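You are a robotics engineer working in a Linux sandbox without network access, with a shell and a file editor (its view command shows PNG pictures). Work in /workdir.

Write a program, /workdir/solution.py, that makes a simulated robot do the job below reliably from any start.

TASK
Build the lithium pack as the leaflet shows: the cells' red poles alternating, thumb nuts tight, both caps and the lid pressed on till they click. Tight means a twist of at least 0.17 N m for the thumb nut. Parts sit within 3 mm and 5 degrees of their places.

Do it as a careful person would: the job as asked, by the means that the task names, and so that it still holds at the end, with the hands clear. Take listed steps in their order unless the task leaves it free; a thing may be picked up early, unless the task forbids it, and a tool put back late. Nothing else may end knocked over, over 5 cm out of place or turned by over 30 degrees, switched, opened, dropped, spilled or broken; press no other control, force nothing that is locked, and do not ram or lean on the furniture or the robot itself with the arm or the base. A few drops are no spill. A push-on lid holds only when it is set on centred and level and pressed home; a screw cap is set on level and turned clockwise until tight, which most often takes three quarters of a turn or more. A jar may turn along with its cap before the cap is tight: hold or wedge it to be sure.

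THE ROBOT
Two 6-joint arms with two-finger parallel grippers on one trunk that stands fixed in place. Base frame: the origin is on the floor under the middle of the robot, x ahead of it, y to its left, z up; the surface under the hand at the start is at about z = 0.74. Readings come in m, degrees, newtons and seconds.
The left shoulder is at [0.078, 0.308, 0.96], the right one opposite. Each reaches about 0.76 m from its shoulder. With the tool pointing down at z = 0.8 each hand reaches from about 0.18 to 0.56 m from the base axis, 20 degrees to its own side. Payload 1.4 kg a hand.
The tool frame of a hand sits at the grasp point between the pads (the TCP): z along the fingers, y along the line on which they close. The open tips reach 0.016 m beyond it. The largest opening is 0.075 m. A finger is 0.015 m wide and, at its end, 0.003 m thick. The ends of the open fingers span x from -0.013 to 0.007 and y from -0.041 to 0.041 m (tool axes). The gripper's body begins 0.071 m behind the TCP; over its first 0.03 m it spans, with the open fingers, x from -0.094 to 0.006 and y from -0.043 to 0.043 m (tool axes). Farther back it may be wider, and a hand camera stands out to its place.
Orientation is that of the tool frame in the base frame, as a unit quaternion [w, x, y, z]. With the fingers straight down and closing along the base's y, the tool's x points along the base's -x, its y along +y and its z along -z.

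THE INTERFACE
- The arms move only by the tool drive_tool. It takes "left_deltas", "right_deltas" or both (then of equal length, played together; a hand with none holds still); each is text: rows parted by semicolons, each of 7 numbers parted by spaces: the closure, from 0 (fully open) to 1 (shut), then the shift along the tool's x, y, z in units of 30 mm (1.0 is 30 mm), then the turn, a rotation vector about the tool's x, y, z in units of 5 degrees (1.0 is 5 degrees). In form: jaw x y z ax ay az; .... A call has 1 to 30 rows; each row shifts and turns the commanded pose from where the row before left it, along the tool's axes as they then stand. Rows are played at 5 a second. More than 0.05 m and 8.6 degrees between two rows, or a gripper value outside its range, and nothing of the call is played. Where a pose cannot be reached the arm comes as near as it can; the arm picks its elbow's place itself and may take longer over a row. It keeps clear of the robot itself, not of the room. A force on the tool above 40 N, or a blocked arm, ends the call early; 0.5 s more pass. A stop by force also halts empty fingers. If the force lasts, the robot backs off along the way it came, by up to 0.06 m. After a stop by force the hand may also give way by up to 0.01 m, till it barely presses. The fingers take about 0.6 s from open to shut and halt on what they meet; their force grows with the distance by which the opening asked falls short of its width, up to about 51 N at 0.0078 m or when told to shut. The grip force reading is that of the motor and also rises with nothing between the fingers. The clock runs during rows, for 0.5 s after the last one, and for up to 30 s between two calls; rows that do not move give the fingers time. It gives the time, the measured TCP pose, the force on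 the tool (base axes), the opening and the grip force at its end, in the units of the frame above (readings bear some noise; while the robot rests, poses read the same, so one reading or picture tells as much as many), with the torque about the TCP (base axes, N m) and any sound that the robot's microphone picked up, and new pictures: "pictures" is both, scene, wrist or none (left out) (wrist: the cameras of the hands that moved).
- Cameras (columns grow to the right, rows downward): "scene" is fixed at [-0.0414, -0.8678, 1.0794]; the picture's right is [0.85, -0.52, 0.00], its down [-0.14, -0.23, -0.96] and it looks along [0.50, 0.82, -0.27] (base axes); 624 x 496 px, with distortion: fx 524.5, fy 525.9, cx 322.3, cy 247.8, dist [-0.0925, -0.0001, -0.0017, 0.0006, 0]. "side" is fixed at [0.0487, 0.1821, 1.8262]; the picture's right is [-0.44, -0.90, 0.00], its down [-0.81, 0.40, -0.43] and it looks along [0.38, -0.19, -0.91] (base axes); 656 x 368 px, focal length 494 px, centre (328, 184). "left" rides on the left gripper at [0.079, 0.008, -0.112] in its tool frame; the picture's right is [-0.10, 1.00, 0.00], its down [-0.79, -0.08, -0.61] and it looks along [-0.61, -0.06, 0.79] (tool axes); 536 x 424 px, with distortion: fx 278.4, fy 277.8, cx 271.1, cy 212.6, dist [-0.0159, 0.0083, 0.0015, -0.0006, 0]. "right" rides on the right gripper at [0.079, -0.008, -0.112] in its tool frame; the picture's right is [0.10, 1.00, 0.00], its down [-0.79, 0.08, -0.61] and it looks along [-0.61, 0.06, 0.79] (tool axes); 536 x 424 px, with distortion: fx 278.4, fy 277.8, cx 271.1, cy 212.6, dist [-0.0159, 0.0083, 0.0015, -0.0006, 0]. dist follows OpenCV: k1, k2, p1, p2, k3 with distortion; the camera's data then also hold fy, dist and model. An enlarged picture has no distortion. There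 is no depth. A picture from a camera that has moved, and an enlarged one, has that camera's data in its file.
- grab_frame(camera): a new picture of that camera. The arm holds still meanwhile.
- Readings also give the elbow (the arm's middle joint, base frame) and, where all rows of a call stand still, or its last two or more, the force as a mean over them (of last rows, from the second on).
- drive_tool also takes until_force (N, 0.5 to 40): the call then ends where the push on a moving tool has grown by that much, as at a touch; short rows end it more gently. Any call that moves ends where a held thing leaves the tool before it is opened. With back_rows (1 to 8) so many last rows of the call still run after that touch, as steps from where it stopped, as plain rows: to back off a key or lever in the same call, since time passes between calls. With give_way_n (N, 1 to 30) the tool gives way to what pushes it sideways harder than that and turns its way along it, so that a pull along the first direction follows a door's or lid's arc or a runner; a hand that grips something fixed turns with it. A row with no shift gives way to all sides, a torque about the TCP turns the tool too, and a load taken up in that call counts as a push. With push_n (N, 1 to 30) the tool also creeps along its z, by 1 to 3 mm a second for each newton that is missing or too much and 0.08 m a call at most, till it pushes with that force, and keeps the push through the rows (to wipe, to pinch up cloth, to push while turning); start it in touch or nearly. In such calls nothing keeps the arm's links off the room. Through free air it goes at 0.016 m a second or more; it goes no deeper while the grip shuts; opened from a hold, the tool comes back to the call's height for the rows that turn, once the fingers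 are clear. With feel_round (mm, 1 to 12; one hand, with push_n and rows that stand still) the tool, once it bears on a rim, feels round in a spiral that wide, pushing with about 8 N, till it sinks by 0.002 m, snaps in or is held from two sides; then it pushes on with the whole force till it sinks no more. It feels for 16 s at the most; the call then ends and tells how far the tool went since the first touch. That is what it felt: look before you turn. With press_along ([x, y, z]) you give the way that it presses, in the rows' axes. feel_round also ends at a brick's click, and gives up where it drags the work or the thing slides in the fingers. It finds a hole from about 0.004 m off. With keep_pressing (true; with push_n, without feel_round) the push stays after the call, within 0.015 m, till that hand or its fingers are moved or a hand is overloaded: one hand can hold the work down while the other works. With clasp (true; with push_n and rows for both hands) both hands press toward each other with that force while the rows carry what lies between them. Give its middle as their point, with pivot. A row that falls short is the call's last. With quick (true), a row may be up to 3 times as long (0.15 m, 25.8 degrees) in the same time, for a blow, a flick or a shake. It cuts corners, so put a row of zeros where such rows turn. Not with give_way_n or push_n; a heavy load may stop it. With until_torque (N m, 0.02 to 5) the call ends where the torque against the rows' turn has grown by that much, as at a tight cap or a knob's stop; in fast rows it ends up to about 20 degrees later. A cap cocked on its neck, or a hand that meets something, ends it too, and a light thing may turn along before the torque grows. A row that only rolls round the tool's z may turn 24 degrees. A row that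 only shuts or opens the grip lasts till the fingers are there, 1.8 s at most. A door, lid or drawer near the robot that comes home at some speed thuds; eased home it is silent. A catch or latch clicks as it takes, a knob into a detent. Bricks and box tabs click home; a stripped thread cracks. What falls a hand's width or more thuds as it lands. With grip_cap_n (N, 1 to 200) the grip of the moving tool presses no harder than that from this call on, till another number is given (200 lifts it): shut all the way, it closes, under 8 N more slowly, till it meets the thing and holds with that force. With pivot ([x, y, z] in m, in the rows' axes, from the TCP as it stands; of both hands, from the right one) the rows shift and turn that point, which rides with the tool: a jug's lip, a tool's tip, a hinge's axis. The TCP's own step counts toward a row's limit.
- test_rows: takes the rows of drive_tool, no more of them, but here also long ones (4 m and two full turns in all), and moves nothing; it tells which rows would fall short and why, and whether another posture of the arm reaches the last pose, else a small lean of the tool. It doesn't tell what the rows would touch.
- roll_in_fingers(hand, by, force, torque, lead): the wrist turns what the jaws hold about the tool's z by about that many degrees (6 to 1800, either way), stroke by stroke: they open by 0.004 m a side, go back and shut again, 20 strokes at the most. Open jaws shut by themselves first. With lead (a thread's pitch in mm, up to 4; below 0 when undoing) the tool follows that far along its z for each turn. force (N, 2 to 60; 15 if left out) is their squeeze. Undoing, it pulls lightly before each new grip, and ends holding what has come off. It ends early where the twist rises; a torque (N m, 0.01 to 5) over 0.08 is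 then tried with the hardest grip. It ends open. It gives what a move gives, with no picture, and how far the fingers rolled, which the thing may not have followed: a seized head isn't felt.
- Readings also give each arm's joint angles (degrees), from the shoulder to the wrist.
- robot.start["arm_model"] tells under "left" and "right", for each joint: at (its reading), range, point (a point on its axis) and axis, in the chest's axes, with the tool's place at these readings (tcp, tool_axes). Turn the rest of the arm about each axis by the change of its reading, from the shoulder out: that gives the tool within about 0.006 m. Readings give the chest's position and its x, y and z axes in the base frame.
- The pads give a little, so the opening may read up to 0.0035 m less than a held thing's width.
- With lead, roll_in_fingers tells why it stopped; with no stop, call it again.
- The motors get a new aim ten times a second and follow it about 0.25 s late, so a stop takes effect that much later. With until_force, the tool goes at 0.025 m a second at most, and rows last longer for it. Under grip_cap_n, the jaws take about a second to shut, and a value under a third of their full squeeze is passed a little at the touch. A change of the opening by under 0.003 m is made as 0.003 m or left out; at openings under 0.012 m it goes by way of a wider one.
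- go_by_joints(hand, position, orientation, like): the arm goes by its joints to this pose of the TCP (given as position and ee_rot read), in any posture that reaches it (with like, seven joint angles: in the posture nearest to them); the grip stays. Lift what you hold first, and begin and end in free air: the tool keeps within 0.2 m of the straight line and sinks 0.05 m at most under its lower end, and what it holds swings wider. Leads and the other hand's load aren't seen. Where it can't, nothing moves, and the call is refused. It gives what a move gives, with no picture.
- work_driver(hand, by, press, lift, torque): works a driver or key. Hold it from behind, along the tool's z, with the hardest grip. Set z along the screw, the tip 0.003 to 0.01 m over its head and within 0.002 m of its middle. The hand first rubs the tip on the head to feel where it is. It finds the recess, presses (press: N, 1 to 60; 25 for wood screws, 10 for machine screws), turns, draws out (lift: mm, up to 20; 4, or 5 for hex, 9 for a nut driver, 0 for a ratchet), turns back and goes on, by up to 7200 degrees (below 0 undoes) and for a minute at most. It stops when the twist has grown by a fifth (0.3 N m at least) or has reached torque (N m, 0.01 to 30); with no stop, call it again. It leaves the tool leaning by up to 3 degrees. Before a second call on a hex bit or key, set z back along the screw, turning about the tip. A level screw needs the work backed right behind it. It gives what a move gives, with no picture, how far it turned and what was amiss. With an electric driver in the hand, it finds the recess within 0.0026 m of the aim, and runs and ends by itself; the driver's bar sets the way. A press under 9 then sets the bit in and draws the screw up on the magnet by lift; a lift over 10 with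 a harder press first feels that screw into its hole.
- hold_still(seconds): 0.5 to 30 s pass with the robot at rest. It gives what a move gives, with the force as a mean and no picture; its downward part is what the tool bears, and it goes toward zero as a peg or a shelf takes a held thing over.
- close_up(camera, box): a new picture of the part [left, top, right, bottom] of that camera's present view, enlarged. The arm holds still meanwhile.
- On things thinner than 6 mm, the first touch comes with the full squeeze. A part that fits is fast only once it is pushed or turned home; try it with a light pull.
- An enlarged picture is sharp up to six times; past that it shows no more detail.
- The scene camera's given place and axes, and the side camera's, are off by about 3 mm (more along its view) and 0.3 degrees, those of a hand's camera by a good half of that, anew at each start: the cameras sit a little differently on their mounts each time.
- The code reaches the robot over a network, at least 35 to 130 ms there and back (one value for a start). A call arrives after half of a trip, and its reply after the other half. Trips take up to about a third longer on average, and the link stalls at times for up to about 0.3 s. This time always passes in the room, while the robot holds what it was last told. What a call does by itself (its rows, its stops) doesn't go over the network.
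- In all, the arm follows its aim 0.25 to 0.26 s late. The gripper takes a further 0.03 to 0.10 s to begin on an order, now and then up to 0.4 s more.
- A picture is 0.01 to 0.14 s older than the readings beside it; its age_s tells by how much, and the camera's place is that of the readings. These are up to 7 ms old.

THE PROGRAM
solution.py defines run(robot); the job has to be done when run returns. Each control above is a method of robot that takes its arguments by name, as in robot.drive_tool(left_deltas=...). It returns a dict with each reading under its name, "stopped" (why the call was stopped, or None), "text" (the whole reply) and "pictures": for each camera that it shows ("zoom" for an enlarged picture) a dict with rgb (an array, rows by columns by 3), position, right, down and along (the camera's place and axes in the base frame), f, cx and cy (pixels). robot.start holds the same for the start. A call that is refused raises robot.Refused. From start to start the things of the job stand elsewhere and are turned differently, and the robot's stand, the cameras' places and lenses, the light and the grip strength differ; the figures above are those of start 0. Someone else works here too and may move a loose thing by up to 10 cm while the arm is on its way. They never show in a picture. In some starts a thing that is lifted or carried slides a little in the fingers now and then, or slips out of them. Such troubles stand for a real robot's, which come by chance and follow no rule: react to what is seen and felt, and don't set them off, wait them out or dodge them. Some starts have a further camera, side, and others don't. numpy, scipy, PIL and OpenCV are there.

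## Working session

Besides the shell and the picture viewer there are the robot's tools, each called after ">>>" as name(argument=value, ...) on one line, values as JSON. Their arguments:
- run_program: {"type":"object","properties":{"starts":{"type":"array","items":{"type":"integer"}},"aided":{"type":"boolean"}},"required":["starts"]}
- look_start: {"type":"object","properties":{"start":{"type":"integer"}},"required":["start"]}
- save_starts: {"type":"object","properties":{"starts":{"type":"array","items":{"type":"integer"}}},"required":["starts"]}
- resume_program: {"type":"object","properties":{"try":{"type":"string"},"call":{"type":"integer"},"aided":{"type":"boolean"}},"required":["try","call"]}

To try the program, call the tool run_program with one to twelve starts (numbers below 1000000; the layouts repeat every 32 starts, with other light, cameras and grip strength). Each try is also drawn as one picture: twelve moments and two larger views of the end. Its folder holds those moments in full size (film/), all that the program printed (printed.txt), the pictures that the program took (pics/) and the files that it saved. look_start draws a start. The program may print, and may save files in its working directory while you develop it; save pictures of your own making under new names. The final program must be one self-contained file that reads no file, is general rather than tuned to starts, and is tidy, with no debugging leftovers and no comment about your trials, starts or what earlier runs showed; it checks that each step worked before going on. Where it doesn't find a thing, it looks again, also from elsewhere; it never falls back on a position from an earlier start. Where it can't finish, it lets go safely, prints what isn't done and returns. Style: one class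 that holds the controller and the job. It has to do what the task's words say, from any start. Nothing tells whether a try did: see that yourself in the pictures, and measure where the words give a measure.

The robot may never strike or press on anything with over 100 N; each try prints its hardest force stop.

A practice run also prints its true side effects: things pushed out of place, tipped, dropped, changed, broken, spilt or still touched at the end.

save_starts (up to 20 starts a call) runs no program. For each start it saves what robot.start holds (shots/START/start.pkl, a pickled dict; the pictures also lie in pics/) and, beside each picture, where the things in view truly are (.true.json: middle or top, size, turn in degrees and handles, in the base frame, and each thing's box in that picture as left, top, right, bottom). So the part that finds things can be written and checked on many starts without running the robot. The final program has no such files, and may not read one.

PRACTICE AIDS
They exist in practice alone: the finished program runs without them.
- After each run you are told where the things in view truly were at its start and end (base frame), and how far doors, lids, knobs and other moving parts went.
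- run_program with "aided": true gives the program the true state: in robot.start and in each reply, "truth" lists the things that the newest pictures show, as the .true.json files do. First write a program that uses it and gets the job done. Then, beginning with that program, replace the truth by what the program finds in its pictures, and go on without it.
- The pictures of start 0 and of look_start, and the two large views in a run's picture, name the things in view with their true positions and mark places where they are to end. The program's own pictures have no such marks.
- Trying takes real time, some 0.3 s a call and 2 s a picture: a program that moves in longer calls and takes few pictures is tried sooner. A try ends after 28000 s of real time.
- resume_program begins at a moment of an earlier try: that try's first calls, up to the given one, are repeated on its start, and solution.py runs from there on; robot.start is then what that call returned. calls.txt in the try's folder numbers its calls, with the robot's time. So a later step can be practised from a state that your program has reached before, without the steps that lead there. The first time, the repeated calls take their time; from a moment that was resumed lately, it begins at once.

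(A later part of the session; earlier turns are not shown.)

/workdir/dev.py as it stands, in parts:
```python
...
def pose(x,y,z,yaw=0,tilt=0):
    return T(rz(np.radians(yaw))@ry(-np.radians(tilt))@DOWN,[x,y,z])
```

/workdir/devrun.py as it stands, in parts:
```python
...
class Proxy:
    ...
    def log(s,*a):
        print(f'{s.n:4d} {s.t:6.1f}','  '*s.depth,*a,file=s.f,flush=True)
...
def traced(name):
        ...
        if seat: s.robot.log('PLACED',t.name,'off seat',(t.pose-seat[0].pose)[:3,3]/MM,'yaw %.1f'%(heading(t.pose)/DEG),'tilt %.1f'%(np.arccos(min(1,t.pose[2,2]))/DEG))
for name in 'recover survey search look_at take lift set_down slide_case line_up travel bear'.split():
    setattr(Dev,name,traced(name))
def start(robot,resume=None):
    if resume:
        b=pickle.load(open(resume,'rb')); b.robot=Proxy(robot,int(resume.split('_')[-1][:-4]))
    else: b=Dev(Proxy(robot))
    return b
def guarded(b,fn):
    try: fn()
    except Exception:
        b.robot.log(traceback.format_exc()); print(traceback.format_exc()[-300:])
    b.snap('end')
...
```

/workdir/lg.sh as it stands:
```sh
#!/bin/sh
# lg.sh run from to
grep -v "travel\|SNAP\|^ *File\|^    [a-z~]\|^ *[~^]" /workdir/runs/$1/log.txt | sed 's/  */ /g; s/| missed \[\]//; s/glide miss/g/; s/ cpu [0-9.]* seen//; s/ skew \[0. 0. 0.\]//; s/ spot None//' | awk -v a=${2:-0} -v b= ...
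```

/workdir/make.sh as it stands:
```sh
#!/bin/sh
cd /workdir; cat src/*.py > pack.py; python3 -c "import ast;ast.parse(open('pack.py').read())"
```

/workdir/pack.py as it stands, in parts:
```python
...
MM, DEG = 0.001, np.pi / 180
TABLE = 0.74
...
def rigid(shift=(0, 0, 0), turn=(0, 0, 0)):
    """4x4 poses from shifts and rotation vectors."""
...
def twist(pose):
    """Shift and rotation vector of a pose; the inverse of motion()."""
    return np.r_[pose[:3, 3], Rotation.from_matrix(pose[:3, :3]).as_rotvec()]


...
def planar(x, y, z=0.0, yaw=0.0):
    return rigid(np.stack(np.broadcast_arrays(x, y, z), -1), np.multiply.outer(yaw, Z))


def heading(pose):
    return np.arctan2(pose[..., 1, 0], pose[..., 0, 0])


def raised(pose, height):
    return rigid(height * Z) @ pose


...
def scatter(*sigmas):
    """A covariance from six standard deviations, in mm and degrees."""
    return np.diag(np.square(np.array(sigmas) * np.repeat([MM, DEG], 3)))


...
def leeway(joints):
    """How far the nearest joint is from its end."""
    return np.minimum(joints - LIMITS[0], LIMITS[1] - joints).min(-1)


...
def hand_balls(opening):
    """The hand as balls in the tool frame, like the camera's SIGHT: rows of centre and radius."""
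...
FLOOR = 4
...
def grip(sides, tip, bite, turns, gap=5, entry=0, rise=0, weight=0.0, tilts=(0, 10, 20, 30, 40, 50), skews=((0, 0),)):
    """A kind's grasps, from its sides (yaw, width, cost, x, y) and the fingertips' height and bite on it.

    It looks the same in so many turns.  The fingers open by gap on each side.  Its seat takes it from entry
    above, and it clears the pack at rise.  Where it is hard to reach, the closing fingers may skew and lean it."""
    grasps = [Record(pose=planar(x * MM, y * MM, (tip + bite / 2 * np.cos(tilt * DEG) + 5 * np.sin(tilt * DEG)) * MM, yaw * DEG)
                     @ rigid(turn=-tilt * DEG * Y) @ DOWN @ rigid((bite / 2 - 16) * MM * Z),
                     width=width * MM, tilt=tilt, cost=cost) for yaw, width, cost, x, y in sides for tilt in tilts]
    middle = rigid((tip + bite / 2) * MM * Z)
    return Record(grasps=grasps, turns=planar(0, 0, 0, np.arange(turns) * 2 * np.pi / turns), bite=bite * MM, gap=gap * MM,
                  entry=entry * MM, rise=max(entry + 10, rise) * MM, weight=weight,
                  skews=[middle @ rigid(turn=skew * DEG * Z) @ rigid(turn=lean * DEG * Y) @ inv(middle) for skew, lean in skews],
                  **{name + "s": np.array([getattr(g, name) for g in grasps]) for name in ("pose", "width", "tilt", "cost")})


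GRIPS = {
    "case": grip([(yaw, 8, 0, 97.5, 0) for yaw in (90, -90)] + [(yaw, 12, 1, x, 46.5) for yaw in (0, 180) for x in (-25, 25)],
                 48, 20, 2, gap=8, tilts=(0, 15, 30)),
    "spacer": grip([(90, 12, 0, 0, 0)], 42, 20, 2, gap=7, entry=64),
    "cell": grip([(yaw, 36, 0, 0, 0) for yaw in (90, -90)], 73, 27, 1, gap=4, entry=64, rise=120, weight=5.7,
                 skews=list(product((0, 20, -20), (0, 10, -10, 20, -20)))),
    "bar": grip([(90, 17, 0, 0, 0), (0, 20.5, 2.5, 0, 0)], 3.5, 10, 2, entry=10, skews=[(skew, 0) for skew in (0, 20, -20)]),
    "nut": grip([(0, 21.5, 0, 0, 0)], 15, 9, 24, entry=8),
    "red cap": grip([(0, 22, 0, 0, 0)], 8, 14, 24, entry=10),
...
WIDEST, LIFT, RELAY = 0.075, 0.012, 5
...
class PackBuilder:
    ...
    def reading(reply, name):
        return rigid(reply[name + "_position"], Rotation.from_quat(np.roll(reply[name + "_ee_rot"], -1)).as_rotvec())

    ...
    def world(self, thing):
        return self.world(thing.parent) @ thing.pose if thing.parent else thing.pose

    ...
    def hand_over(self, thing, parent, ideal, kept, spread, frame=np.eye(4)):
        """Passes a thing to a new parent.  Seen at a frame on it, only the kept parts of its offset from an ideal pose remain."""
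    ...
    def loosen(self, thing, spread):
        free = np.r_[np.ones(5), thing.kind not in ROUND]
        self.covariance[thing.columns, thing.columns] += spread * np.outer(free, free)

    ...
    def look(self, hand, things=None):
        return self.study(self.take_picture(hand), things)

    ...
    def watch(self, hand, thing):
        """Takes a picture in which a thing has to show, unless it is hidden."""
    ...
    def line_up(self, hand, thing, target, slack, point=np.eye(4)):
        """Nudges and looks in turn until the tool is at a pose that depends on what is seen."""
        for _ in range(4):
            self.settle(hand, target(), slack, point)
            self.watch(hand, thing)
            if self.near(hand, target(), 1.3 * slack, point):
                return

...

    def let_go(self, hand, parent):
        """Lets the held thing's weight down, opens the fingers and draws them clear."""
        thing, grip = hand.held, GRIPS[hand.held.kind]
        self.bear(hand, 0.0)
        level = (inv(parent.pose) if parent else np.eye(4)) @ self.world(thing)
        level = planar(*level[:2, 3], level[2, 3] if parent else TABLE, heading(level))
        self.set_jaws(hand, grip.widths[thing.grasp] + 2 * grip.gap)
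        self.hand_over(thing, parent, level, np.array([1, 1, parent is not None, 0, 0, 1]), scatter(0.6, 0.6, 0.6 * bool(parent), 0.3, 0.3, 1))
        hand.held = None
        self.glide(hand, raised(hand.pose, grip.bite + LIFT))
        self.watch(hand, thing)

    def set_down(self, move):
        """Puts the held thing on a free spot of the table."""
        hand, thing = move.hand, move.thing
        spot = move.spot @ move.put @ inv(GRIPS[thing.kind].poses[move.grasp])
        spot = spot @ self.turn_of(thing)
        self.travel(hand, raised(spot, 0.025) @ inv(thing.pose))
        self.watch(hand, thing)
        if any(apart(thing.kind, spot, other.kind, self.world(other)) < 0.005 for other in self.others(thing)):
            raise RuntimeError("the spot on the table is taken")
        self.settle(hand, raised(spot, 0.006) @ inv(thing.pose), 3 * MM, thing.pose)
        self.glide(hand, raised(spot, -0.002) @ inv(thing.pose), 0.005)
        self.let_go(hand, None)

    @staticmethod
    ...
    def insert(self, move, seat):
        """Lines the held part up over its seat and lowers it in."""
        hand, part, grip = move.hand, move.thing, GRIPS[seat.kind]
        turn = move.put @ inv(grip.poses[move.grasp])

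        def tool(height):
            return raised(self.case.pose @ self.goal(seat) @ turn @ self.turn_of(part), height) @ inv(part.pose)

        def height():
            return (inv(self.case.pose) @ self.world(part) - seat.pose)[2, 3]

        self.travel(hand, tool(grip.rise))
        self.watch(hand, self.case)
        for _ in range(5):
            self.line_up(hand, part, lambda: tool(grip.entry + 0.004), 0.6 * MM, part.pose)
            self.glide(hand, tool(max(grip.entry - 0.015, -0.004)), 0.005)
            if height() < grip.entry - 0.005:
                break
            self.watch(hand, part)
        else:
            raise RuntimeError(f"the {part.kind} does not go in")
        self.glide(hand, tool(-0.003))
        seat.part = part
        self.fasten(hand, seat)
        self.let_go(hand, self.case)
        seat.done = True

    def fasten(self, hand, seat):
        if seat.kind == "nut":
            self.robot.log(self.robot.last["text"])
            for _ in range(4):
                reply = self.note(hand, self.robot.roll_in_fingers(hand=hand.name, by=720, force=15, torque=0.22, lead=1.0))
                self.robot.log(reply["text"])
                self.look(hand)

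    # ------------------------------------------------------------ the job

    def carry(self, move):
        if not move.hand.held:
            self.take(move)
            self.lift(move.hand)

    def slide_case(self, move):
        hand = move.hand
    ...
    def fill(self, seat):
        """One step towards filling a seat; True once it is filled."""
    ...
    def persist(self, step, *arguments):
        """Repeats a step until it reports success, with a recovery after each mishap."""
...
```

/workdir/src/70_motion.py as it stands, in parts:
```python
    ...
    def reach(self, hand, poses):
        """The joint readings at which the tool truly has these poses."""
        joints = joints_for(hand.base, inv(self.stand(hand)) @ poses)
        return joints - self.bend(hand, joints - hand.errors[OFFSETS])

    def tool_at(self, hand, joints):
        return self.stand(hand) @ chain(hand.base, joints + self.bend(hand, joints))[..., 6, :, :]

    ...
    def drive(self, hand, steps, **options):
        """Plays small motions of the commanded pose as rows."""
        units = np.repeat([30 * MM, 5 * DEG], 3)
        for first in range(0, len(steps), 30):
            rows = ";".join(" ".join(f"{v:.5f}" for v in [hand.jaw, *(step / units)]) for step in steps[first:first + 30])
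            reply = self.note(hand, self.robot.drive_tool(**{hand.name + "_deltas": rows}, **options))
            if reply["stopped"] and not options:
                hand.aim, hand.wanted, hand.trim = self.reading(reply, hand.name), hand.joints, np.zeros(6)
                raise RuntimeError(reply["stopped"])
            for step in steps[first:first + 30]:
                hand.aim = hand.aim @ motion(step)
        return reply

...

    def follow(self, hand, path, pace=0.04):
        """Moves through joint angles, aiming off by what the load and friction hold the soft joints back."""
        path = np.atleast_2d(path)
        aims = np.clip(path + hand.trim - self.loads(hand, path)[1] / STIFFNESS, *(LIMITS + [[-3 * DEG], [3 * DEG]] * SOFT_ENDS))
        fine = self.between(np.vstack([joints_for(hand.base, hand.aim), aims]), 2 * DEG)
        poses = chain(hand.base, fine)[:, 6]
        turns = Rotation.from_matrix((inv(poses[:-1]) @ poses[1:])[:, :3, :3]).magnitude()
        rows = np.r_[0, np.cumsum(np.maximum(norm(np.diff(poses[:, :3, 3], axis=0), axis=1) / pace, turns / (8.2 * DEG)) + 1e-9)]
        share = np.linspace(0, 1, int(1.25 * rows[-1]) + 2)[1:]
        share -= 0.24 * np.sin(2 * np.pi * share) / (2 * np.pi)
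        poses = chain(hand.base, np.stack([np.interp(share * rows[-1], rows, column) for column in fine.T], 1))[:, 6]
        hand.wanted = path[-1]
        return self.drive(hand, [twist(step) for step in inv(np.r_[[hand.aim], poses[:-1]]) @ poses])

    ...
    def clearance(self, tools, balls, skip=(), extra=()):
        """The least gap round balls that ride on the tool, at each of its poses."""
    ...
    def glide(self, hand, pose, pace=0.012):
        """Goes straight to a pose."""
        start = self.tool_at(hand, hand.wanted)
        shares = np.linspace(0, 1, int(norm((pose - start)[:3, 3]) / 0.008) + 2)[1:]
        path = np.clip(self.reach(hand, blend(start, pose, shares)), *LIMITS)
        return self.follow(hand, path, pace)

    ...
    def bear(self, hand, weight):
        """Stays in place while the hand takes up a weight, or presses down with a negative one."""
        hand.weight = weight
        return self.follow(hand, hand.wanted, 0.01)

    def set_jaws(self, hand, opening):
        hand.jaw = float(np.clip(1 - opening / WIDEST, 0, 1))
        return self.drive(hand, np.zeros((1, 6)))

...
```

```bash
cd /workdir
python3 - <<'E'
import re
p='src/80_job.py'; s=open(p).read()
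old=s[s.index('    def let_go(self'):s.index('    def set_down(self')]
new='''    def release(self, hand, parent):
        """Lets the held thing's weight down and opens the fingers."""
        thing, grip = hand.held, GRIPS[hand.held.kind]
        if hand.weight:
            self.bear(hand, 0.0)
        level = (inv(parent.pose) if parent else np.eye(4)) @ self.world(thing)
        level = planar(*level[:2, 3], level[2, 3] if parent else TABLE, heading(level))
        self.set_jaws(hand, grip.widths[thing.grasp] + 2 * grip.gap)
        self.hand_over(thing, parent, level, np.array([1, 1, parent is not None, 0, 0, 1]), scatter(0.6, 0.6, 0.6 * bool(parent), 0.3, 0.3, 1))
        hand.held = None

    def withdraw(self, hand, thing):
        """Draws the open fingers clear of a thing and sees that it stays."""
        self.glide(hand, raised(hand.pose, GRIPS[thing.kind].bite + LIFT))
        self.watch(hand, thing)

'''
s=s.replace(old,new)
s=s.replace('''        self.glide(hand, raised(spot, -0.002) @ inv(thing.pose), 0.005)
        self.let_go(hand, None)''','''        self.glide(hand, raised(spot, -0.002) @ inv(thing.pose), 0.005)
        self.release(hand, None)
        self.withdraw(hand, thing)''')
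s=s.replace('''0.012)
        self.let_go(hand, None)''','''0.012)
        self.release(hand, None)
        self.withdraw(hand, self.case)''')
s=s.replace('''                    self.let_go(hand, None)
''','''                    self.release(hand, None)
                    self.withdraw(hand, thing)
''')
old=s[s.index('            if height() < grip.entry - 0.005:'):s.index('    # ------------------------------------------------------------ the job')]
new='''            if height() < grip.entry - 0.003:
                break
            self.watch(hand, part)
        else:
            raise RuntimeError(f"the {part.kind} does not go in")
        self.glide(hand, tool(-0.003))
        seat.part = part
        self.fasten(hand, seat)
        self.withdraw(hand, part)
        seat.done = True

    def fasten(self, hand, seat):
        if seat.kind == "nut":
            return self.tighten(hand, seat.part)
        if seat.kind in CLICKING:
            self.press_home(hand, seat.part)
        self.release(hand, self.case)

    def press_home(self, hand, part):
        """Presses ever harder until the part clicks."""
        for force in (6, 10, 15, 20, 25, 30):
            reply = self.bear(hand, -force)
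            self.robot.log(force, reply[hand.name + "_force"], reply[hand.name + "_moment"], (inv(self.case.pose) @ self.world(part))[:3, 3] / MM, list(reply))
            self.look(hand)
            self.robot.log((inv(self.case.pose) @ self.world(part))[:3, 3] / MM)

    def swing(self, hand, nut, tool, sense, widest, **options):
        """Turns the tool round a nut, clockwise for sense 1, as far as the arm can follow."""
        axis = rigid(self.world(nut)[:3, 3])
        tools = axis @ planar(0, 0, 0, -sense * np.arange(0, widest, 4) * DEG) @ inv(axis) @ tool
        path = self.reach(hand, tools)
        free = (leeway(path) > min(5 * DEG, leeway(path[0]) - DEG)) & (self.clearance(tools, hand_balls(hand.opening), [nut]) > -MM)
        return self.follow(hand, path[:2 + np.r_[free[2:], False].argmin()], **options)

    def tighten(self, hand, nut):
        """Screws a nut down stroke by stroke, until two strokes in a row end at the twist that makes it tight."""
        stops = 0

        def grasp():
            return planar(*self.world(nut)[:3, 3], heading(self.tool_at(hand, hand.wanted) @ inv(ON_NUT))) @ ON_NUT

        for _ in range(24):
            stopped = self.swing(hand, nut, self.tool_at(hand, hand.wanted), 1, 250, until_torque=TIGHT)["stopped"]
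            stops = stops + 1 if stopped else 0
            self.robot.log("J6 %.0f" % (hand.joints[5] / DEG), self.robot.last[hand.name + "_moment"], nut.pose[:3, 3] / MM)
            if hand.held:
                self.release(hand, self.case)
            else:
                self.set_jaws(hand, GRIPS["nut"].widths[0] + 2 * GRIPS["nut"].gap)
            self.loosen(nut, scatter(0, 0, 0.7, 0, 0, 0))
            if stops == 2:
                return
            self.swing(hand, nut, grasp(), -1, 60 if stops else 250)
            self.line_up(hand, nut, grasp, 1.5 * MM)
            self.set_jaws(hand, 0)
        raise RuntimeError("the nut does not get tight")

'''
s=s.replace(old,new)
open(p,'w').write(s)
p='src/70_motion.py'; s=open(p).read()
old=s[s.index('            if reply["stopped"] and not options:'):s.index('            for step in steps[first:first + 30]:\n                hand.aim')]
new='''            if reply["stopped"]:
                hand.aim, hand.wanted, hand.trim = self.reading(reply, hand.name), hand.joints, np.zeros(6)
                if options:
                    break
                raise RuntimeError(reply["stopped"])
'''
s=s.replace(old,new)
s=s.replace('def follow(self, hand, path, pace=0.04):','def follow(self, hand, path, pace=0.04, **options):').replace('poses[:-1]]) @ poses])','poses[:-1]]) @ poses], **options)')
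open(p,'w').write(s)
p='src/35_job.py'; s=open(p).read()
s=s.rstrip('\n')+'''
CLICKING, TIGHT = ("red cap", "black cap", "lid"), 0.22
ON_NUT = raised(GRIPS["nut"].poses[0], 1.5 * MM)


'''
s=s.replace('"nut": grip([(0, 21.5, 0, 0, 0)], 15, 9, 24, entry=8),','"nut": grip([(0, 21.5, 0, 0, 0)], 15, 9, 24, entry=8.5),')
open(p,'w').write(s)
p='devrun.py'; s=open(p).read()
old=s[s.index('    def let_go(s'):s.index('for name in ')]
new='''    def withdraw(s,hand,t):
        traced('withdraw')(s,hand,t)
        seat=[x for x in s.seats if x.part is t]
        if seat: s.robot.log('PLACED',t.name,'off seat',(t.pose-seat[0].pose)[:3,3]/MM,'yaw %.1f'%(heading(t.pose)/DEG),'tilt %.1f'%(np.arccos(min(1,t.pose[2,2]))/DEG))
'''
s=s.replace(old,new).replace("line_up travel bear'","line_up travel bear release'")
open(p,'w').write(s)
E
./make.sh; cat > solution.py <<'E'
import sys; sys.path.insert(0,'/workdir')
import devrun, numpy as np
from pack import *
def run(robot):
    b=devrun.start(robot,'/workdir/runs/017_start4/state_528.pkl')
    hand=b.hands[0]; nut=b.things[14]
    def job():
        b.withdraw(hand,nut); b.seats[10].done=True
        for seat in b.seats[11:12]+b.seats[16:]: b.persist(b.fill,seat)
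    devrun.guarded(b,job)
E
```

```text
(no output)
```

>>> resume_program(try="017_start4", call=528)

```text
start 4: the program ran to its end; ended at 971 s after 250 calls; force stops 1, the hardest at 40 N; side effects: pack black cap is still touched; picture: runs/019_start4/film.png
truly, at the start (base frame, m): cell case middle [0.34, 0.124, 0.774], turned 70.0 degrees; lithium cell middle [0.457, 0.495, 0.798], turned -79.0 degrees; lithium cell middle [0.308, 0.318, 0.798], turned 81.0 degrees; lithium cell middle [0.206, 0.313, 0.798], turned 17.0 degrees; lithium cell middle [0.233, 0.504, 0.798], turned -110.0 degrees; air spacer middle [0.508, 0.409, 0.779], turned -91.0 degrees; air spacer middle [0.507, 0.354, 0.779], turned -91.0 degrees; air spacer middle [0.506, 0.299, 0.779], turned -91.0 degrees; bus bar middle [0.342, -0.136, 0.747], turned 106.0 degrees; bus bar middle [0.274, -0.342, 0.747], turned 121.0 degrees; bus bar middle [0.206, -0.175, 0.747], turned 94.0 degrees; thumb nut middle [0.236, -0.11, 0.752], turned 97.0 degrees; thumb nut middle [0.291, -0.202, 0.752], turned 111.0 degrees; thumb nut middle [0.362, -0.039, 0.752], turned -112.0 degrees; thumb nut middle [0.269, -0.043, 0.752], turned -66.0 degrees; thumb nut middle [0.183, -0.047, 0.752], turned -47.0 degrees
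truly, at the end (base frame, m): cell case middle [0.358, 0.117, 0.774], turned 59.0 degrees; lithium cell middle [0.345, 0.094, 0.803], turned -121.0 degrees; lithium cell middle [0.32, 0.052, 0.803], turned 59.0 degrees; lithium cell middle [0.371, 0.138, 0.803], turned 59.0 degrees; lithium cell middle [0.397, 0.181, 0.803], turned -121.0 degrees; air spacer middle [0.333, 0.073, 0.776], turned -121.0 degrees; air spacer middle [0.358, 0.116, 0.776], turned -121.0 degrees; air spacer middle [0.384, 0.159, 0.776], turned -121.0 degrees; bus bar middle [0.312, 0.086, 0.857], turned -120.0 degrees; bus bar middle [0.38, 0.103, 0.857], turned -122.0 degrees; bus bar middle [0.363, 0.172, 0.857], turned 60.0 degrees; thumb nut middle [0.298, 0.065, 0.864], turned -40.0 degrees; thumb nut middle [0.291, -0.202, 0.752], turned 111.0 degrees; thumb nut middle [0.324, 0.108, 0.864], turned 127.0 degrees; thumb nut middle [0.277, 0.013, 0.752], turned 47.0 degrees; thumb nut middle [0.482, 0.015, 0.752], turned 172.0 degrees
)
                                             ~~~~~~~~~^^^^^^^^^^^^^
  File "/workdir/pack.py", line 1531, in persist
    raise RuntimeError(trouble or "a part is missing or out of reach")
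RuntimeError: stopped in row 10 (right hand): the arm was blocked; the commanded pose is now the measured one
```

```bash
cd /workdir && ./lg.sh 019_start4 0 720 210 | grep -v " g \[\|line_up\|bear" | sed 's/left_position.*//' | cut -c1-200 | head -120
```

```text
 528 586.3 withdraw left nut 14
 530 587.3 look left redcap19 nut18 nut16 nut15 nut14 bar12 bar11 bar10 spacer8 spacer7 cell4 cell3 cell2 case0  
 530 587.3 PLACED nut 14 off seat [-0.2 0.4 1.4] yaw 140.2 tilt 0.5
 530 587.3 fill nut at (-25, 25)
 530 587.3 take [left nut 15 tilt 0 cost 0.2]
 531 588.7 jaws 31.5 -> 31.6 0.0
 533 594.7 look left redcap19 nut18 nut16 nut15 cell4 cell2 case0  
 536 596.7 look left nut18 nut16 nut15 nut13 cell4 cell2 case0  
 538 598.0 look left nut18 nut16 nut15 cell2 case0  
 539 599.6 jaws 0.0 -> 20.6 25.1
 539 599.6 lift left
 541 600.8 look left nut18 nut16 nut15 nut13 cell4 cell2 case0  in hand [-0.8 0. -0.5 -0.1 -0.3 -0. ]
 541 600.8 insert [left nut 15 tilt 0 cost 0.2] nut at (-25, 25)
 542 604.0 ! drive_tool {} stopped in row 9 (left hand): the held thing left the tool; the commanded pose is now the measured one ['heard: thud', 'stopped in row 9 (left hand): the held thing left the
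 542 604.0 TROUBLE stopped in row 9 (left hand): the held thing left the tool; the commanded pose is now the measured one
 542 604.0 recover
 543 605.0 search 1 
 543 605.0 look_at 
 544 606.2 jaws 75.0 -> 75.0 0.0
 546 607.6 look left redcap19 nut18 nut17 nut16 nut14 nut13 bar11 bar10 cell5 cell4 cell3 cell2 case0 | missed ['nut 15'] 
 546 607.6 look_at 
 548 613.0 jaws 75.0 -> 75.0 0.0
 550 616.4 look right lid6 | missed ['nut 15'] 
 550 616.4 look_at 
 551 617.4 jaws 75.0 -> 75.0 0.1
 553 620.5 look right blackcap20 redcap19 nut18 nut16 lid6 case0 | missed ['nut 15'] 
 553 620.5 look_at 
 554 621.5 jaws 75.0 -> 75.0 0.1
 556 623.5 look right nut18 nut17 nut16 nut14 lid6 cell2 case0 | missed ['nut 15'] 
 556 623.5 look_at 
 557 624.6 jaws 75.0 -> 75.0 0.0
 559 626.6 look right nut17 bar12 bar11 spacer9 cell5 cell4 cell3 cell2 case0 | missed ['nut 15'] 
 559 626.6 look_at 
 561 632.3 jaws 75.0 -> 75.0 0.1
 563 635.3 look left rack1 | missed ['nut 15'] 
 563 635.3 look_at 
 564 636.2 jaws 75.0 -> 75.0 0.1
 566 638.1 look left | missed ['nut 15'] 
 566 638.1 look_at 
 568 641.2 jaws 75.0 -> 75.0 0.0
 570 644.8 look right blackcap20 redcap19 nut13 lid6 | missed ['nut 15'] 
 570 644.8 look_at 
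 571 645.8 jaws 75.0 -> 75.0 0.1
 573 648.8 look right redcap19 nut18 nut17 nut16 lid6 | missed ['nut 15'] 
 573 648.8 look_at 
 574 649.9 jaws 75.0 -> 75.0 0.0
 576 655.1 look right nut17 nut16 nut14 nut13 bar10 spacer9 cell4 cell2 rack1 case0 | missed ['nut 15'] 
 576 655.1 look_at 
 578 662.1 jaws 75.0 -> 75.0 0.1
 580 667.2 look left bar11 cell5 cell3 rack1 case0 | missed ['nut 15'] 
 580 667.2 look_at 
 581 668.3 jaws 75.0 -> 75.0 0.1
 584 675.7 look left | missed ['nut 15'] 
 584 675.7 fill nut at (-25, 25)
 584 675.7 take [left nut 16 tilt 0 cost 0.2]
 585 678.3 jaws 31.5 -> 30.9 0.1
 587 682.4 look left nut16 lid6 cell2 | missed ['nut 15'] 
 590 684.2 look left nut16 lid6 | missed ['nut 15'] 
 592 685.4 look left nut16 lid6 | missed ['nut 15'] 
 593 686.8 jaws 0.0 -> 20.6 21.3
 593 686.8 lift left
 595 688.0 look left nut16 lid6 cell2 | missed ['nut 15'] in hand [-0.2 0.1 -1. -0. -0.3 -0. ]
 595 688.0 insert [left nut 16 tilt 0 cost 0.2] nut at (-25, 25)
 597 693.1 look left nut17 nut16 nut14 bar12 bar11 bar10 spacer9 spacer8 lid6 cell4 cell3 cell2 case0 | missed ['nut 15'] in hand [-0.2 0.1 -1.1 -0.1 0.1 0. ]
 599 694.2 look left nut17 nut16 nut14 bar12 bar11 bar10 spacer9 spacer8 lid6 cell4 cell3 cell2 case0 | missed ['nut 15'] in hand [-0.3 0.1 -1.1 -0.1 0.2 0. ]
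 601 697.4 fasten left nut at (-25, 25)
 602 700.0 J6 -111 [-0.08, -0.13, 0.04] [-0.2 0.1 29.9]
 602 700.0 release left case 0
 603 701.0 jaws 31.5 -> 31.3 0.1
 606 709.5 look left nut17 nut16 nut14 bar12 bar11 bar10 cell4 cell3 cell2 case0 | missed ['nut 15'] 
 608 710.7 look left nut17 nut16 nut14 bar12 bar11 bar10 cell5 cell4 cell3 cell2 case0 | missed ['nut 15'] 
 609 712.4 jaws 0.0 -> 20.4 25.3
 611 721.1 J6 -111 [-0.17, 0.0, 0.08] [-24.5 25. 113.3]
 612 722.0 jaws 31.5 -> 31.3 0.1
 615 730.4 look left nut17 nut16 nut14 bar12 bar11 bar10 cell5 cell4 cell3 cell2 case0 | missed ['nut 15'] 
 616 732.3 jaws 0.0 -> 20.4 25.5
 618 740.6 J6 -111 [-0.15, -0.01, 0.05] [-24.8 25. 113. ]
 619 741.5 jaws 31.5 -> 31.3 0.1
 622 750.1 look left nut17 nut16 nut14 bar12 bar11 bar10 cell4 cell3 cell2 case0 | missed ['nut 15'] 
 623 751.7 jaws 0.0 -> 20.6 24.6
 625 760.1 J6 -111 [-0.11, -0.01, 0.09] [-24.9 25. 112.6]
 626 761.0 jaws 31.5 -> 31.5 0.0
 629 769.7 look left nut17 nut16 nut14 bar12 bar11 bar10 cell5 cell4 cell3 cell2 case0 | missed ['nut 15'] 
 630 771.5 jaws 0.0 -> 20.7 21.1
 632 779.8 J6 -111 [0.04, 0.13, 0.07] [-25.1 25. 112.4]
 633 780.8 jaws 31.5 -> 31.6 0.1
 637 789.9 look left nut17 nut16 nut14 bar12 bar11 bar10 cell4 cell3 cell2 case0 | missed ['nut 15'] 
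 638 791.5 jaws 0.0 -> 20.7 25.8
 640 802.6 J6 -110 [-0.05, 0.04, 0.3] [-25.2 25. 111.8]
 641 803.4 jaws 31.5 -> 31.5 0.1
 645 812.5 look left nut17 nut16 nut14 bar12 bar11 bar10 cell5 cell4 cell3 cell2 case0 | missed ['nut 15'] 
 646 814.6 jaws 0.0 -> 20.7 20.7
 647 816.8 ! drive_tool {'until_torque': 0.22} stopped in row 6 (left hand): the torque grew by the amount asked; the commanded pose is now the measured one ['stopped in row 6 (left hand): the torque 
 647 816.8 J6 87 [0.0, -0.06, -0.02] [-25.3 25. 111.7]
 648 817.8 jaws 31.5 -> 31.5 0.1
 650 819.2 look left nut17 nut16 nut14 bar12 bar11 bar10 cell5 cell4 cell3 cell2 case0 | missed ['nut 15'] 
 651 820.9 jaws 0.0 -> 20.7 25.8
 652 823.2 ! drive_tool {'until_torque': 0.22} stopped in row 6 (left hand): the torque grew by the amount asked; the commanded pose is now the measured one ['stopped in row 6 (left hand): the torque 
 652 823.2 J6 86 [-0.03, -0.13, -0.01] [-25.3 25. 111.8]
 653 824.1 jaws 31.5 -> 31.5 0.0
 653 824.1 withdraw left nut 16
 655 825.3 look left nut17 nut16 nut14 bar12 bar11 bar10 spacer7 cell5 cell4 cell3 cell2 case0 | missed ['nut 15'] 
 655 825.3 PLACED nut 16 off seat [-0.4 -0. 0.5] yaw 135.2 tilt 0.5
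 655 825.3 fill red cap at (-75, -25)
 655 825.3 take [right red cap 19 tilt 0 cost 0.0]
 657 830.1 jaws 32.0 -> 32.1 0.1
 659 832.9 look right blackcap20 redcap19 nut18 nut17 | missed ['nut 15'] 
 662 834.6 look right blackcap20 redcap19 nut18 nut17 | missed ['nut 15'] 
 668 839.0 look right blackcap20 redcap19 nut18 nut17 | missed ['nut 15'] 
 669 840.2 jaws 0.0 -> 20.7 51.4
 669 840.2 lift right
 671 841.3 look right blackcap20 redcap19 nut18 nut17 | missed ['nut 15'] in hand [-0. 0.1 -0.8 -0.1 0.1 0. ]
 671 841.3 insert [right red cap 19 tilt 0 cost 0.0] red cap at (-75, -25)
 673 846.9 look right redcap19 nut14 nut13 bar12 bar11 bar10 spacer9 spacer7 cell5 cell4 cell3 cell2 case0 nut15  in hand [-0.1 0.2 -0.8 0. 0.5 -0. ]
 675 848.3 look right redcap19 nut15 nut14 nut13 bar12 bar11 bar10 spacer9 spacer7 cell5 cell4 cell3 cell2 case0  in hand [ 0.1 0.2 -0.9 0. 0.2 -0. ]
 681 852.7 look right redcap19 nut15 nut14 nut13 bar12 bar11 bar10 spacer9 spacer7 cell5 cell4 cell3 cell2 case0  in hand [ 0.1 0.2 -0.9 0.1 0.4 -0. ]
 683 853.9 look right redcap19 nut15 nut14 nut13 bar12 bar11 bar10 spacer9 spacer7 cell5 cell4 cell3 cell2 case0  in hand [-0. 0.2 -1. 0.1 0.7 -0. ]
 688 857.6 look right redcap19 nut15 nut14 nut13 bar12 bar11 bar10 spacer9 spacer7 cell5 cell4 cell3 cell2 case0  in hand [-0.1 0.3 -1. 0.3 0.9 -0. ]
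 690 859.6 look right redcap19 nut15 nut14 nut13 bar12 bar11 bar10 spacer9 spacer7 cell5 cell4 cell3 cell2 case0  in hand [-0.1 0.3 -1.1 0.3 1.1 -0. ]
 696 864.2 look right redcap19 nut15 nut14 nut13 bar12 bar11 bar10 spacer9 spacer7 cell5 cell4 cell3 cell2 case0  in hand [-0.1 0.3 -1.1 0.4 1.3 -0. ]
```

```bash
cd /workdir && ./lg.sh 019_start4 671 800 400 | grep -v "line_up\|bear" | sed "s/\['stopped', .*//; s/look \(left\|right\) .* in hand/look in hand/; s/look \(left\|right\) .*//" | cut -c1-220 | head -150
```

```text
 671 841.3 look in hand [-0. 0.1 -0.8 -0.1 0.1 0. ]
 671 841.3 insert [right red cap 19 tilt 0 cost 0.0] red cap at (-75, -25)
 673 846.9 look in hand [-0.1 0.2 -0.8 0. 0.5 -0. ]
 674 848.3 g [-0.3 0.1 -0.3] [ 0.2 0.2 -0.1] F [-3.3 -4.3 -0.3] z 123.5
 675 848.3 look in hand [ 0.1 0.2 -0.9 0. 0.2 -0. ]
 676 849.5 g [-0.9 0.3 -0.5] [ 0.1 -0.2 -0.1] F [-1.1 -2.1 -0.3] z 123.2
 677 850.3 g [-0.9 -0.2 -1.1] [-0. -0.2 -0.3] F [ 0.6 -0.4 0.5] z 122.6
 678 851.0 g [ 0.2 -0.9 -1.3] [-0.2 0. 0. ] F [-6. -8.5 -1.8] z 122.5
 679 851.8 g [-0. -1.2 -0.9] [-0.2 0. 0.1] F [-1.7 -1.2 -0.4] z 122.9
 680 852.7 g [-0.1 0.2 -0.1] [-0.2 0. 0.1] F [-4.7 -8.1 -2.1] z 123.6
 681 852.7 look in hand [ 0.1 0.2 -0.9 0.1 0.4 -0. ]
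 682 853.9 g [0.3 0.1 0.3] [-0. 0.3 0.1] F [0.4 0.1 0.2] z 124.1
 683 853.9 look in hand [-0. 0.2 -1. 0.1 0.7 -0. ]
 684 855.1 g [-0.2 -1. -2.4] [-0. 0.3 -0.3] F [5.5 8.8 1.9] z 121.3
 685 856.1 g [-0.9 -0.1 -0.5] [-0. -0.1 -0.3] F [-5.5 -6.5 -1.2] z 123.2
 686 856.9 g [-0.6 -0.1 -0.1] [-0. -0.1 -0.3] F [-0.3 -0.6 -0.8] z 123.6
 687 857.6 g [-0.6 0.1 1.2] [ 0.1 -0.1 0.1] F [ 0.8 1. -1. ] z 125.0
 688 857.6 look in hand [-0.1 0.3 -1. 0.3 0.9 -0. ]
 689 859.6 g [ 0.1 1.8 14.9] [1.1 0. 0.2] F [2.4 4.2 7.5] z 120.6
 690 859.6 look in hand [-0.1 0.3 -1.1 0.3 1.1 -0. ]
 691 861.1 g [-1. -0.2 -4.2] [0.1 0.3 0. ] F [-6.1 -8.5 -0.8] z 119.6
 692 861.9 g [ 0.4 -0.9 -4.9] [-0.2 0.3 0. ] F [-0.1 0.6 0.3] z 118.8
 693 862.6 g [ 0.6 0.2 -3. ] [-0.2 0.1 -0.1] F [1.3 3.6 0.6] z 120.8
 694 863.4 g [-1. -0.9 -3.2] [-0.5 -0.2 -0.1] F [-3.4 -4.7 -2. ] z 120.5
 695 864.2 g [-0.2 -0.1 -1.3] [-0.3 -0.1 0. ] F [5.1 7.8 0.2] z 122.4
 696 864.2 look in hand [-0.1 0.3 -1.1 0.4 1.3 -0. ]
 697 865.3 g [-0.9 -0.6 -0.8] [-0.2 -0. 0. ] F [ 1.9 0.7 -2.4] z 122.9
 698 866.1 g [-0.6 -0.3 0.5] [ 0.4 -0. 0. ] F [ 2.7 4.3 -0.1] z 124.3
 699 866.9 g [-0.2 0.3 2.2] [ 0.3 -0. -0. ] F [-3.5 -3.1 -1.4] z 126.0
 700 867.6 g [0.3 1. 1. ] [-0.1 0. -0. ] F [-5. -6.6 -1.4] z 124.7
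 701 868.4 g [0.1 0.9 0.8] [ 0.1 -0. -0.1] F [4.1 5. 1.3] z 124.6
 702 868.4 look in hand [-0.2 0.3 -1.1 0.4 1.4 -0. ]
 703 869.5 g [-1. -0.7 -1.4] [-0.4 0.1 -0. ] F [2. 3.2 0.6] z 122.3
 704 870.3 g [ 0.4 -0.3 -2.1] [ 0. -0.1 -0.1] F [1.9 2.7 1. ] z 121.6
 705 871.0 g [ 0.4 -0.4 -0.7] [ 0.1 -0.3 -0.1] F [-0.7 0.2 -1. ] z 123.0
 706 871.0 look in hand [-0.2 0.3 -1.1 0.5 1.5 -0. ]
 707 873.0 g [-0.1 -0.8 6.1] [ 0.2 -0.2 0.2] F [1.3 1.1 2.2] z 111.9
 708 873.8 g [-0. -0.9 5.3] [ 0.2 -0.2 0.2] F [-0.1 1.7 0.9] z 112.1
 708 873.8 fasten right red cap at (-75, -25)
 709 875.1 6 [2.2, 4.3, 7.6] [-0.1, 0.13, -0.01] [-75.3 -26. 111.8] 
 710 875.1 look in hand [-0.2 0.4 -1.1 0.5 1.7 -0. ]
 710 875.1 [-74.9 -25.7 111.4]
 711 876.4 ! drive_tool {} None ['heard: snap'] []
 711 876.4 10 [0.9, 3.0, 11.5] [0.12, -0.07, -0.01] [-76. -25.9 110.6] 
 712 876.4 look in hand [-0.2 0.4 -1.1 0.6 1.8 -0. ]
 712 876.4 [-75.2 -25.5 110.5]
 713 878.0 15 [-1.7, -2.1, 15.5] [-0.07, -0.03, -0.04] [-76.4 -25.7 110.8] 
 714 878.0 look in hand [-0.2 0.4 -1.1 0.6 1.9 -0. ]
 714 878.0 [-75.2 -25.6 110.6]
 715 879.6 20 [-0.3, 1.0, 20.0] [0.06, -0.01, -0.03] [-76.2 -26.4 110.8] 
 716 879.6 look in hand [-0.2 0.4 -1.2 0.7 2. -0. ]
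 716 879.6 [-75.2 -25.7 110.6]
 717 881.1 25 [-2.0, -0.3, 25.6] [0.04, -0.08, 0.02] [-77.9 -25.7 108.8] 
 718 881.1 look in hand [-0.3 0.4 -1.2 0.7 2.1 -0. ]
 718 881.1 [-75.4 -25.6 110.5]
 719 882.7 30 [0.5, 0.7, 29.5] [0.1, 0.01, 0.04] [-77.7 -25.5 106.4] 
 720 882.7 look in hand [-0.3 0.4 -1.2 0.8 2.2 -0. ]
 720 882.7 [-75.2 -25.5 110.2]
 720 882.7 release right case 0
 722 887.8 jaws 32.0 -> 31.8 0.1
 722 887.8 withdraw right red cap 19
 723 889.2 g [ 0.2 0.1 -1.1] [-0.3 0.1 -0. ] F [-1.8 -3.8 -1.3] z 159.2
 724 889.2 
 724 889.2 PLACED red cap 19 off seat [-0.2 -0.6 2.5] yaw 75.2 tilt 0.0
 724 889.2 fill black cap at (75, -25)
 724 889.2 take [right black cap 20 tilt 30 cost 6.9]
 725 890.4 jaws 32.0 -> 31.8 0.0
 727 896.0 
 728 896.9 g [ 2.2 -0.6 -0.4] [-0. 0. -0.1] F [0. 0. 1.] z 44.4
 729 897.6 g [-1. 0.8 -2. ] [-0.2 0.3 -0. ] F [ 2.6 -1.7 -0.9] z 42.9
 730 897.6 
 731 899.0 g [-1.5 0.5 0.2] [-0.1 0.1 0.1] F [-0.3 -0.2 0.9] z 25.1
 732 899.7 g [-1.5 0.7 -1.2] [-0.1 0.1 0.2] F [ 1. 0.1 -0.7] z 23.7
 733 900.5 g [-1.5 0.8 -1.3] [-0.1 0.1 0.2] F [-0.1 0. 0.3] z 23.6
 734 901.2 g [-0.5 0.3 -0.8] [-0.1 -0. 0. ] F [-0.9 1.6 -0.7] z 24.1
 735 901.2 
 736 902.4 jaws 0.0 -> 20.2 52.5
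 736 902.4 lift right
 737 903.5 g [-2.5 1.1 -0.7] [-0.1 0.2 0.1] F [ 1. 0.6 -1.5] z 26.7
 738 903.5 look in hand [-0.5 0.1 -0.7 -0.1 0.3 0. ]
 738 903.5 insert [right black cap 20 tilt 30 cost 6.9] black cap at (75, -25)
 741 911.4 look in hand [-0.2 -0. -1. -0.1 0.2 0. ]
 742 912.4 g [-0.3 -1. -1.9] [-0.1 0.2 -0.1] F [ -6.6 -10.3 -1.8] z 121.6
 743 913.3 g [-0.9 -0.8 0.9] [-0.1 0.1 -0.1] F [ -6.6 -11.1 -2. ] z 124.5
 744 914.0 g [-0.8 -0.2 1.4] [0. 0. 0.4] F [-1.7 -3.6 0. ] z 125.0
 745 914.8 g [-0.4 0.9 1.3] [ 0. -0.2 0. ] F [4.1 6.5 1.6] z 124.8
 746 915.6 g [-0.2 0.2 -3.4] [ 0.2 -0.2 -0. ] F [0.9 1.3 0.9] z 120.2
 747 915.6 look in hand [-0.2 0. -1.1 -0.1 0.2 0. ]
 748 916.6 g [-0.4 0.2 0.4] [ 0.1 0.1 -0.1] F [-1.8 -3. -1.7] z 124.0
 749 916.6 look in hand [-0. 0. -1.3 -0.1 0. 0.1]
 750 918.5 g [-1.4 -1.4 5.9] [ 0.1 0. -0. ] F [0.7 0.2 1.2] z 111.4
 751 919.2 g [-1.5 -1.6 4.7] [ 0.1 0. -0.1] F [-3.1 -5.2 0.2] z 111.2
 751 919.2 fasten right black cap at (75, -25)
 752 921.0 6 [0.9, 1.8, 9.8] [-0.06, 0.02, -0.01] [ 75.1 -24.7 111.8] 
 753 921.0 look in hand [ 0. 0. -1.5 -0.1 0.1 0.1]
 753 921.0 [ 74.3 -25. 111.7]
 754 922.7 ! drive_tool {} None ['heard: snap'] []
 754 922.7 10 [2.4, 3.7, 12.5] [-0.08, 0.08, -0.02] [ 74.6 -24.7 111.9] 
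 755 922.7 look in hand [ 0. 0. -1.7 -0.1 0.1 0.1]
 755 922.7 [ 73.7 -24.9 110.6]
 756 924.6 15 [-1.0, 0.6, 18.1] [-0.04, 0.11, -0.05] [ 74.2 -25.3 111.2] 
 757 924.6 look in hand [ 0. 0. -1.8 -0.1 0.2 0.1]
 757 924.6 [ 73.8 -24.9 110.5]
 758 926.5 20 [-0.8, -1.0, 22.2] [-0.04, 0.01, 0.01] [ 73.2 -24.7 110.3] 
 759 926.5 look in hand [-0. -0. -2. -0.1 0.6 0. ]
 759 926.5 [ 73.1 -24.9 111. ]
 760 928.8 ! drive_tool {} stopped in row 5 (right hand): the arm was blocked; the commanded pose is now the measured one ['stops so far: 1', 'stopped in row 5 (right hand): the arm was blocked; the commanded pose is now
 760 928.8 TROUBLE stopped in row 5 (right hand): the arm was blocked; the commanded pose is now the measured one
 760 928.8 recover
 761 929.8 ! drive_tool {} None ['stops so far: 1'] []
 761 929.8 set_down [right black cap 20 tilt 30 cost 7.3 spot [0.483, 0.13]]
 762 933.3 ! drive_tool {} stopped in row 11 (right hand): the arm was blocked; the commanded pose is now the measured one ['stops so far: 2', 'stopped in row 11 (right hand): the arm was blocked; the commanded pose is n
 762 933.3 TROUBLE stopped in row 11 (right hand): the arm was blocked; the commanded pose is now the measured one
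 762 933.3 recover
 763 934.2 ! drive_tool {} None ['stops so far: 2'] []
 763 934.2 set_down [right black cap 20 tilt 30 cost 7.4 spot [0.49, 0.106]]
 764 937.8 ! drive_tool {} stopped in row 11 (right hand): the arm was blocked; the commanded pose is now the measured one ['stops so far: 3', 'stopped in row 11 (right hand): the arm was blocked; the commanded pose is n
 764 937.8 TROUBLE stopped in row 11 (right hand): the arm was blocked; the commanded pose is now the measured one
 764 937.8 recover
 765 938.8 ! drive_tool {} None ['stops so far: 3'] []
 765 938.8 set_down [right black cap 20 tilt 30 cost 7.4 spot [0.48, 0.104]]
 766 942.3 ! drive_tool {} stopped in row 11 (right hand): the arm was blocked; the commanded pose is now the measured one ['stops so far: 4', 'stopped in row 11 (right hand): the arm was blocked; the commanded pose is n
 766 942.3 TROUBLE stopped in row 11 (right hand): the arm was blocked; the commanded pose is now the measured one
 766 942.3 recover
 767 943.3 ! drive_tool {} None ['stops so far: 4'] []
 767 943.3 set_down [right black cap 20 tilt 30 cost 7.3 spot [0.464, 0.117]]
 768 947.0 ! drive_tool {} stopped in row 12 (right hand): the arm was blocked; the commanded pose is now the measured one ['stops so far: 5', 'stopped in row 12 (right hand): the arm was blocked; the commanded pose is n
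 768 947.0 TROUBLE stopped in row 12 (right hand): the arm was blocked; the commanded pose is now the measured one
 768 947.0 recover
 769 948.0 ! drive_tool {} None ['stops so far: 5'] []
 769 948.0 set_down [right black cap 20 tilt 30 cost 7.5 spot [0.436, 0.051]]
 770 953.0 ! drive_tool {} stopped in row 18 (right hand): the force on the tool passed its limit at 40 N (the readings are from after the stop); the commanded pose is now the measured one ['stops so far: 6, the hardest 
 770 953.0 TROUBLE stopped in row 18 (right hand): the force on the tool passed its limit at 40 N (the readings are from after the stop); the commanded pose is now the measured one
 770 953.0 recover
 771 954.0 ! drive_tool {} None ['stops so far: 6, the hardest at 40 N'] []
 771 954.0 set_down [right black cap 20 tilt 30 cost 7.2 spot [0.479, 0.111]]
 772 958.2 ! drive_tool {} stopped in row 15 (right hand): the arm was blocked; the commanded pose is now the measured one ['stops so far: 7, the hardest at 40 N', 'stopped in row 15 (right hand): the arm was blocked; th
 772 958.2 TROUBLE stopped in row 15 (right hand): the arm was blocked; the commanded pose is now the measured one
 772 958.2 recover
 773 959.2 ! drive_tool {} None ['stops so far: 7, the hardest at 40 N'] []
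 773 959.2 set_down [right black cap 20 tilt 30 cost 7.1 spot [0.467, 0.132]]
 774 962.5 ! drive_tool {} stopped in row 10 (right hand): the arm was blocked; the commanded pose is now the measured one ['stops so far: 8, the hardest at 40 N', 'stopped in row 10 (right hand): the arm was blocked; th
 774 962.5 TROUBLE stopped in row 10 (right hand): the arm was blocked; the commanded pose is now the measured one
 774 962.5 recover
 775 963.5 ! drive_tool {} None ['stops so far: 8, the hardest at 40 N'] []
 775 963.5 set_down [right black cap 20 tilt 30 cost 7.1 spot [0.464, 0.121]]
 776 966.8 ! drive_tool {} stopped in row 10 (right hand): the arm was blocked; the commanded pose is now the measured one ['stops so far: 9, the hardest at 40 N', 'stopped in row 10 (right hand): the arm was blocked; th
 776 966.8 TROUBLE stopped in row 10 (right hand): the arm was blocked; the commanded pose is now the measured one
 776 966.8 recover
 777 967.8 ! drive_tool {} None ['stops so far: 9, the hardest at 40 N'] []
```

```bash
cd /workdir
python3 - <<'E'
p='src/80_job.py'; s=open(p).read()
old=s[s.index('        for force in (6, 10, 15'):s.index('    def swing(')]
new='''        for force in (8, 14, 20, 25, 30):
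            reply = self.bear(hand, -force)
            self.robot.log(force, reply[hand.name + "_force"], reply[hand.name + "_moment"], (inv(self.case.pose) @ self.world(part))[:3, 3] / MM)
            self.look(hand)
            self.robot.log(twist(inv(self.case.pose) @ self.world(part)) / np.repeat([MM, DEG], 3))
            if "heard" in reply["text"]:
                return

'''
s=s.replace(old,new)
open(p,'w').write(s)
E
./make.sh; cat > solution.py <<'E'
import sys; sys.path.insert(0,'/workdir')
import devrun, numpy as np
from pack import *
def run(robot):
    b=devrun.start(robot,'/workdir/runs/019_start4/state_751.pkl')
    hand,seat=b.pending
    def job():
        b.fasten(hand,seat); b.withdraw(hand,seat.part); seat.done=True
        b.fill(b.seats[-1])
        if not b.seats[-1].done: b.fill(b.seats[-1])
    devrun.guarded(b,job)
E
```

```text
(no output)
```

>>> resume_program(try="019_start4", call=751)

```text
start 4: the program ran to its end; ended at 893 s after 15 calls; force stops 2, the hardest at 44 N; side effects: pack nut3 on the floor; picture: runs/020_start4/film.png
truly, at the start (base frame, m): cell case middle [0.34, 0.124, 0.774], turned 70.0 degrees; lithium cell middle [0.457, 0.495, 0.798], turned -79.0 degrees; lithium cell middle [0.308, 0.318, 0.798], turned 81.0 degrees; lithium cell middle [0.206, 0.313, 0.798], turned 17.0 degrees; lithium cell middle [0.233, 0.504, 0.798], turned -110.0 degrees; air spacer middle [0.508, 0.409, 0.779], turned -91.0 degrees; air spacer middle [0.507, 0.354, 0.779], turned -91.0 degrees; air spacer middle [0.506, 0.299, 0.779], turned -91.0 degrees; bus bar middle [0.342, -0.136, 0.747], turned 106.0 degrees; bus bar middle [0.274, -0.342, 0.747], turned 121.0 degrees; bus bar middle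 [0.206, -0.175, 0.747], turned 94.0 degrees; thumb nut middle [0.236, -0.11, 0.752], turned 97.0 degrees; thumb nut middle [0.291, -0.202, 0.752], turned 111.0 degrees; thumb nut middle [0.362, -0.039, 0.752], turned -112.0 degrees; thumb nut middle [0.269, -0.043, 0.752], turned -66.0 degrees; thumb nut middle [0.183, -0.047, 0.752], turned -47.0 degrees
truly, at the end (base frame, m): cell case middle [0.34, 0.125, 0.774], turned 70.0 degrees; lithium cell middle [0.331, 0.1, 0.803], turned -110.0 degrees; lithium cell middle [0.315, 0.055, 0.803], turned 70.0 degrees; lithium cell middle [0.349, 0.148, 0.803], turned 70.0 degrees; lithium cell middle [0.366, 0.195, 0.803], turned -110.0 degrees; air spacer middle [0.323, 0.077, 0.776], turned -110.0 degrees; air spacer middle [0.34, 0.124, 0.776], turned -110.0 degrees; air spacer middle [0.357, 0.172, 0.776], turned -110.0 degrees; bus bar middle [0.3, 0.086, 0.857], turned -110.0 degrees; bus bar middle [0.364, 0.115, 0.857], turned -111.0 degrees; bus bar middle [0.334, 0.179, 0.857], turned 71.0 degrees; thumb nut middle [0.291, 0.063, 0.864], turned -29.0 degrees; thumb nut middle [0.291, -0.202, 0.752], turned 111.0 degrees; thumb nut middle [0.362, -0.039, 0.752], turned -112.0 degrees; thumb nut middle [-0.608, 0.463, 0.011], turned 106.0 degrees; thumb nut middle [0.482, 0.015, 0.752], turned 172.0 degrees
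~~~~~~~~~~~~^^^^^^^^^^
  File "/workdir/pack.py", line 1361, in withdraw
    self.watch(hand, thing)
    ~~~~~~~~~~^^^^^^^^^^^^^
  File "/workdir/pack.py", line 1293, in watch
    raise RuntimeError(f"the {thing.kind} is not where it should be")
RuntimeError: the black cap is not where it should be
```

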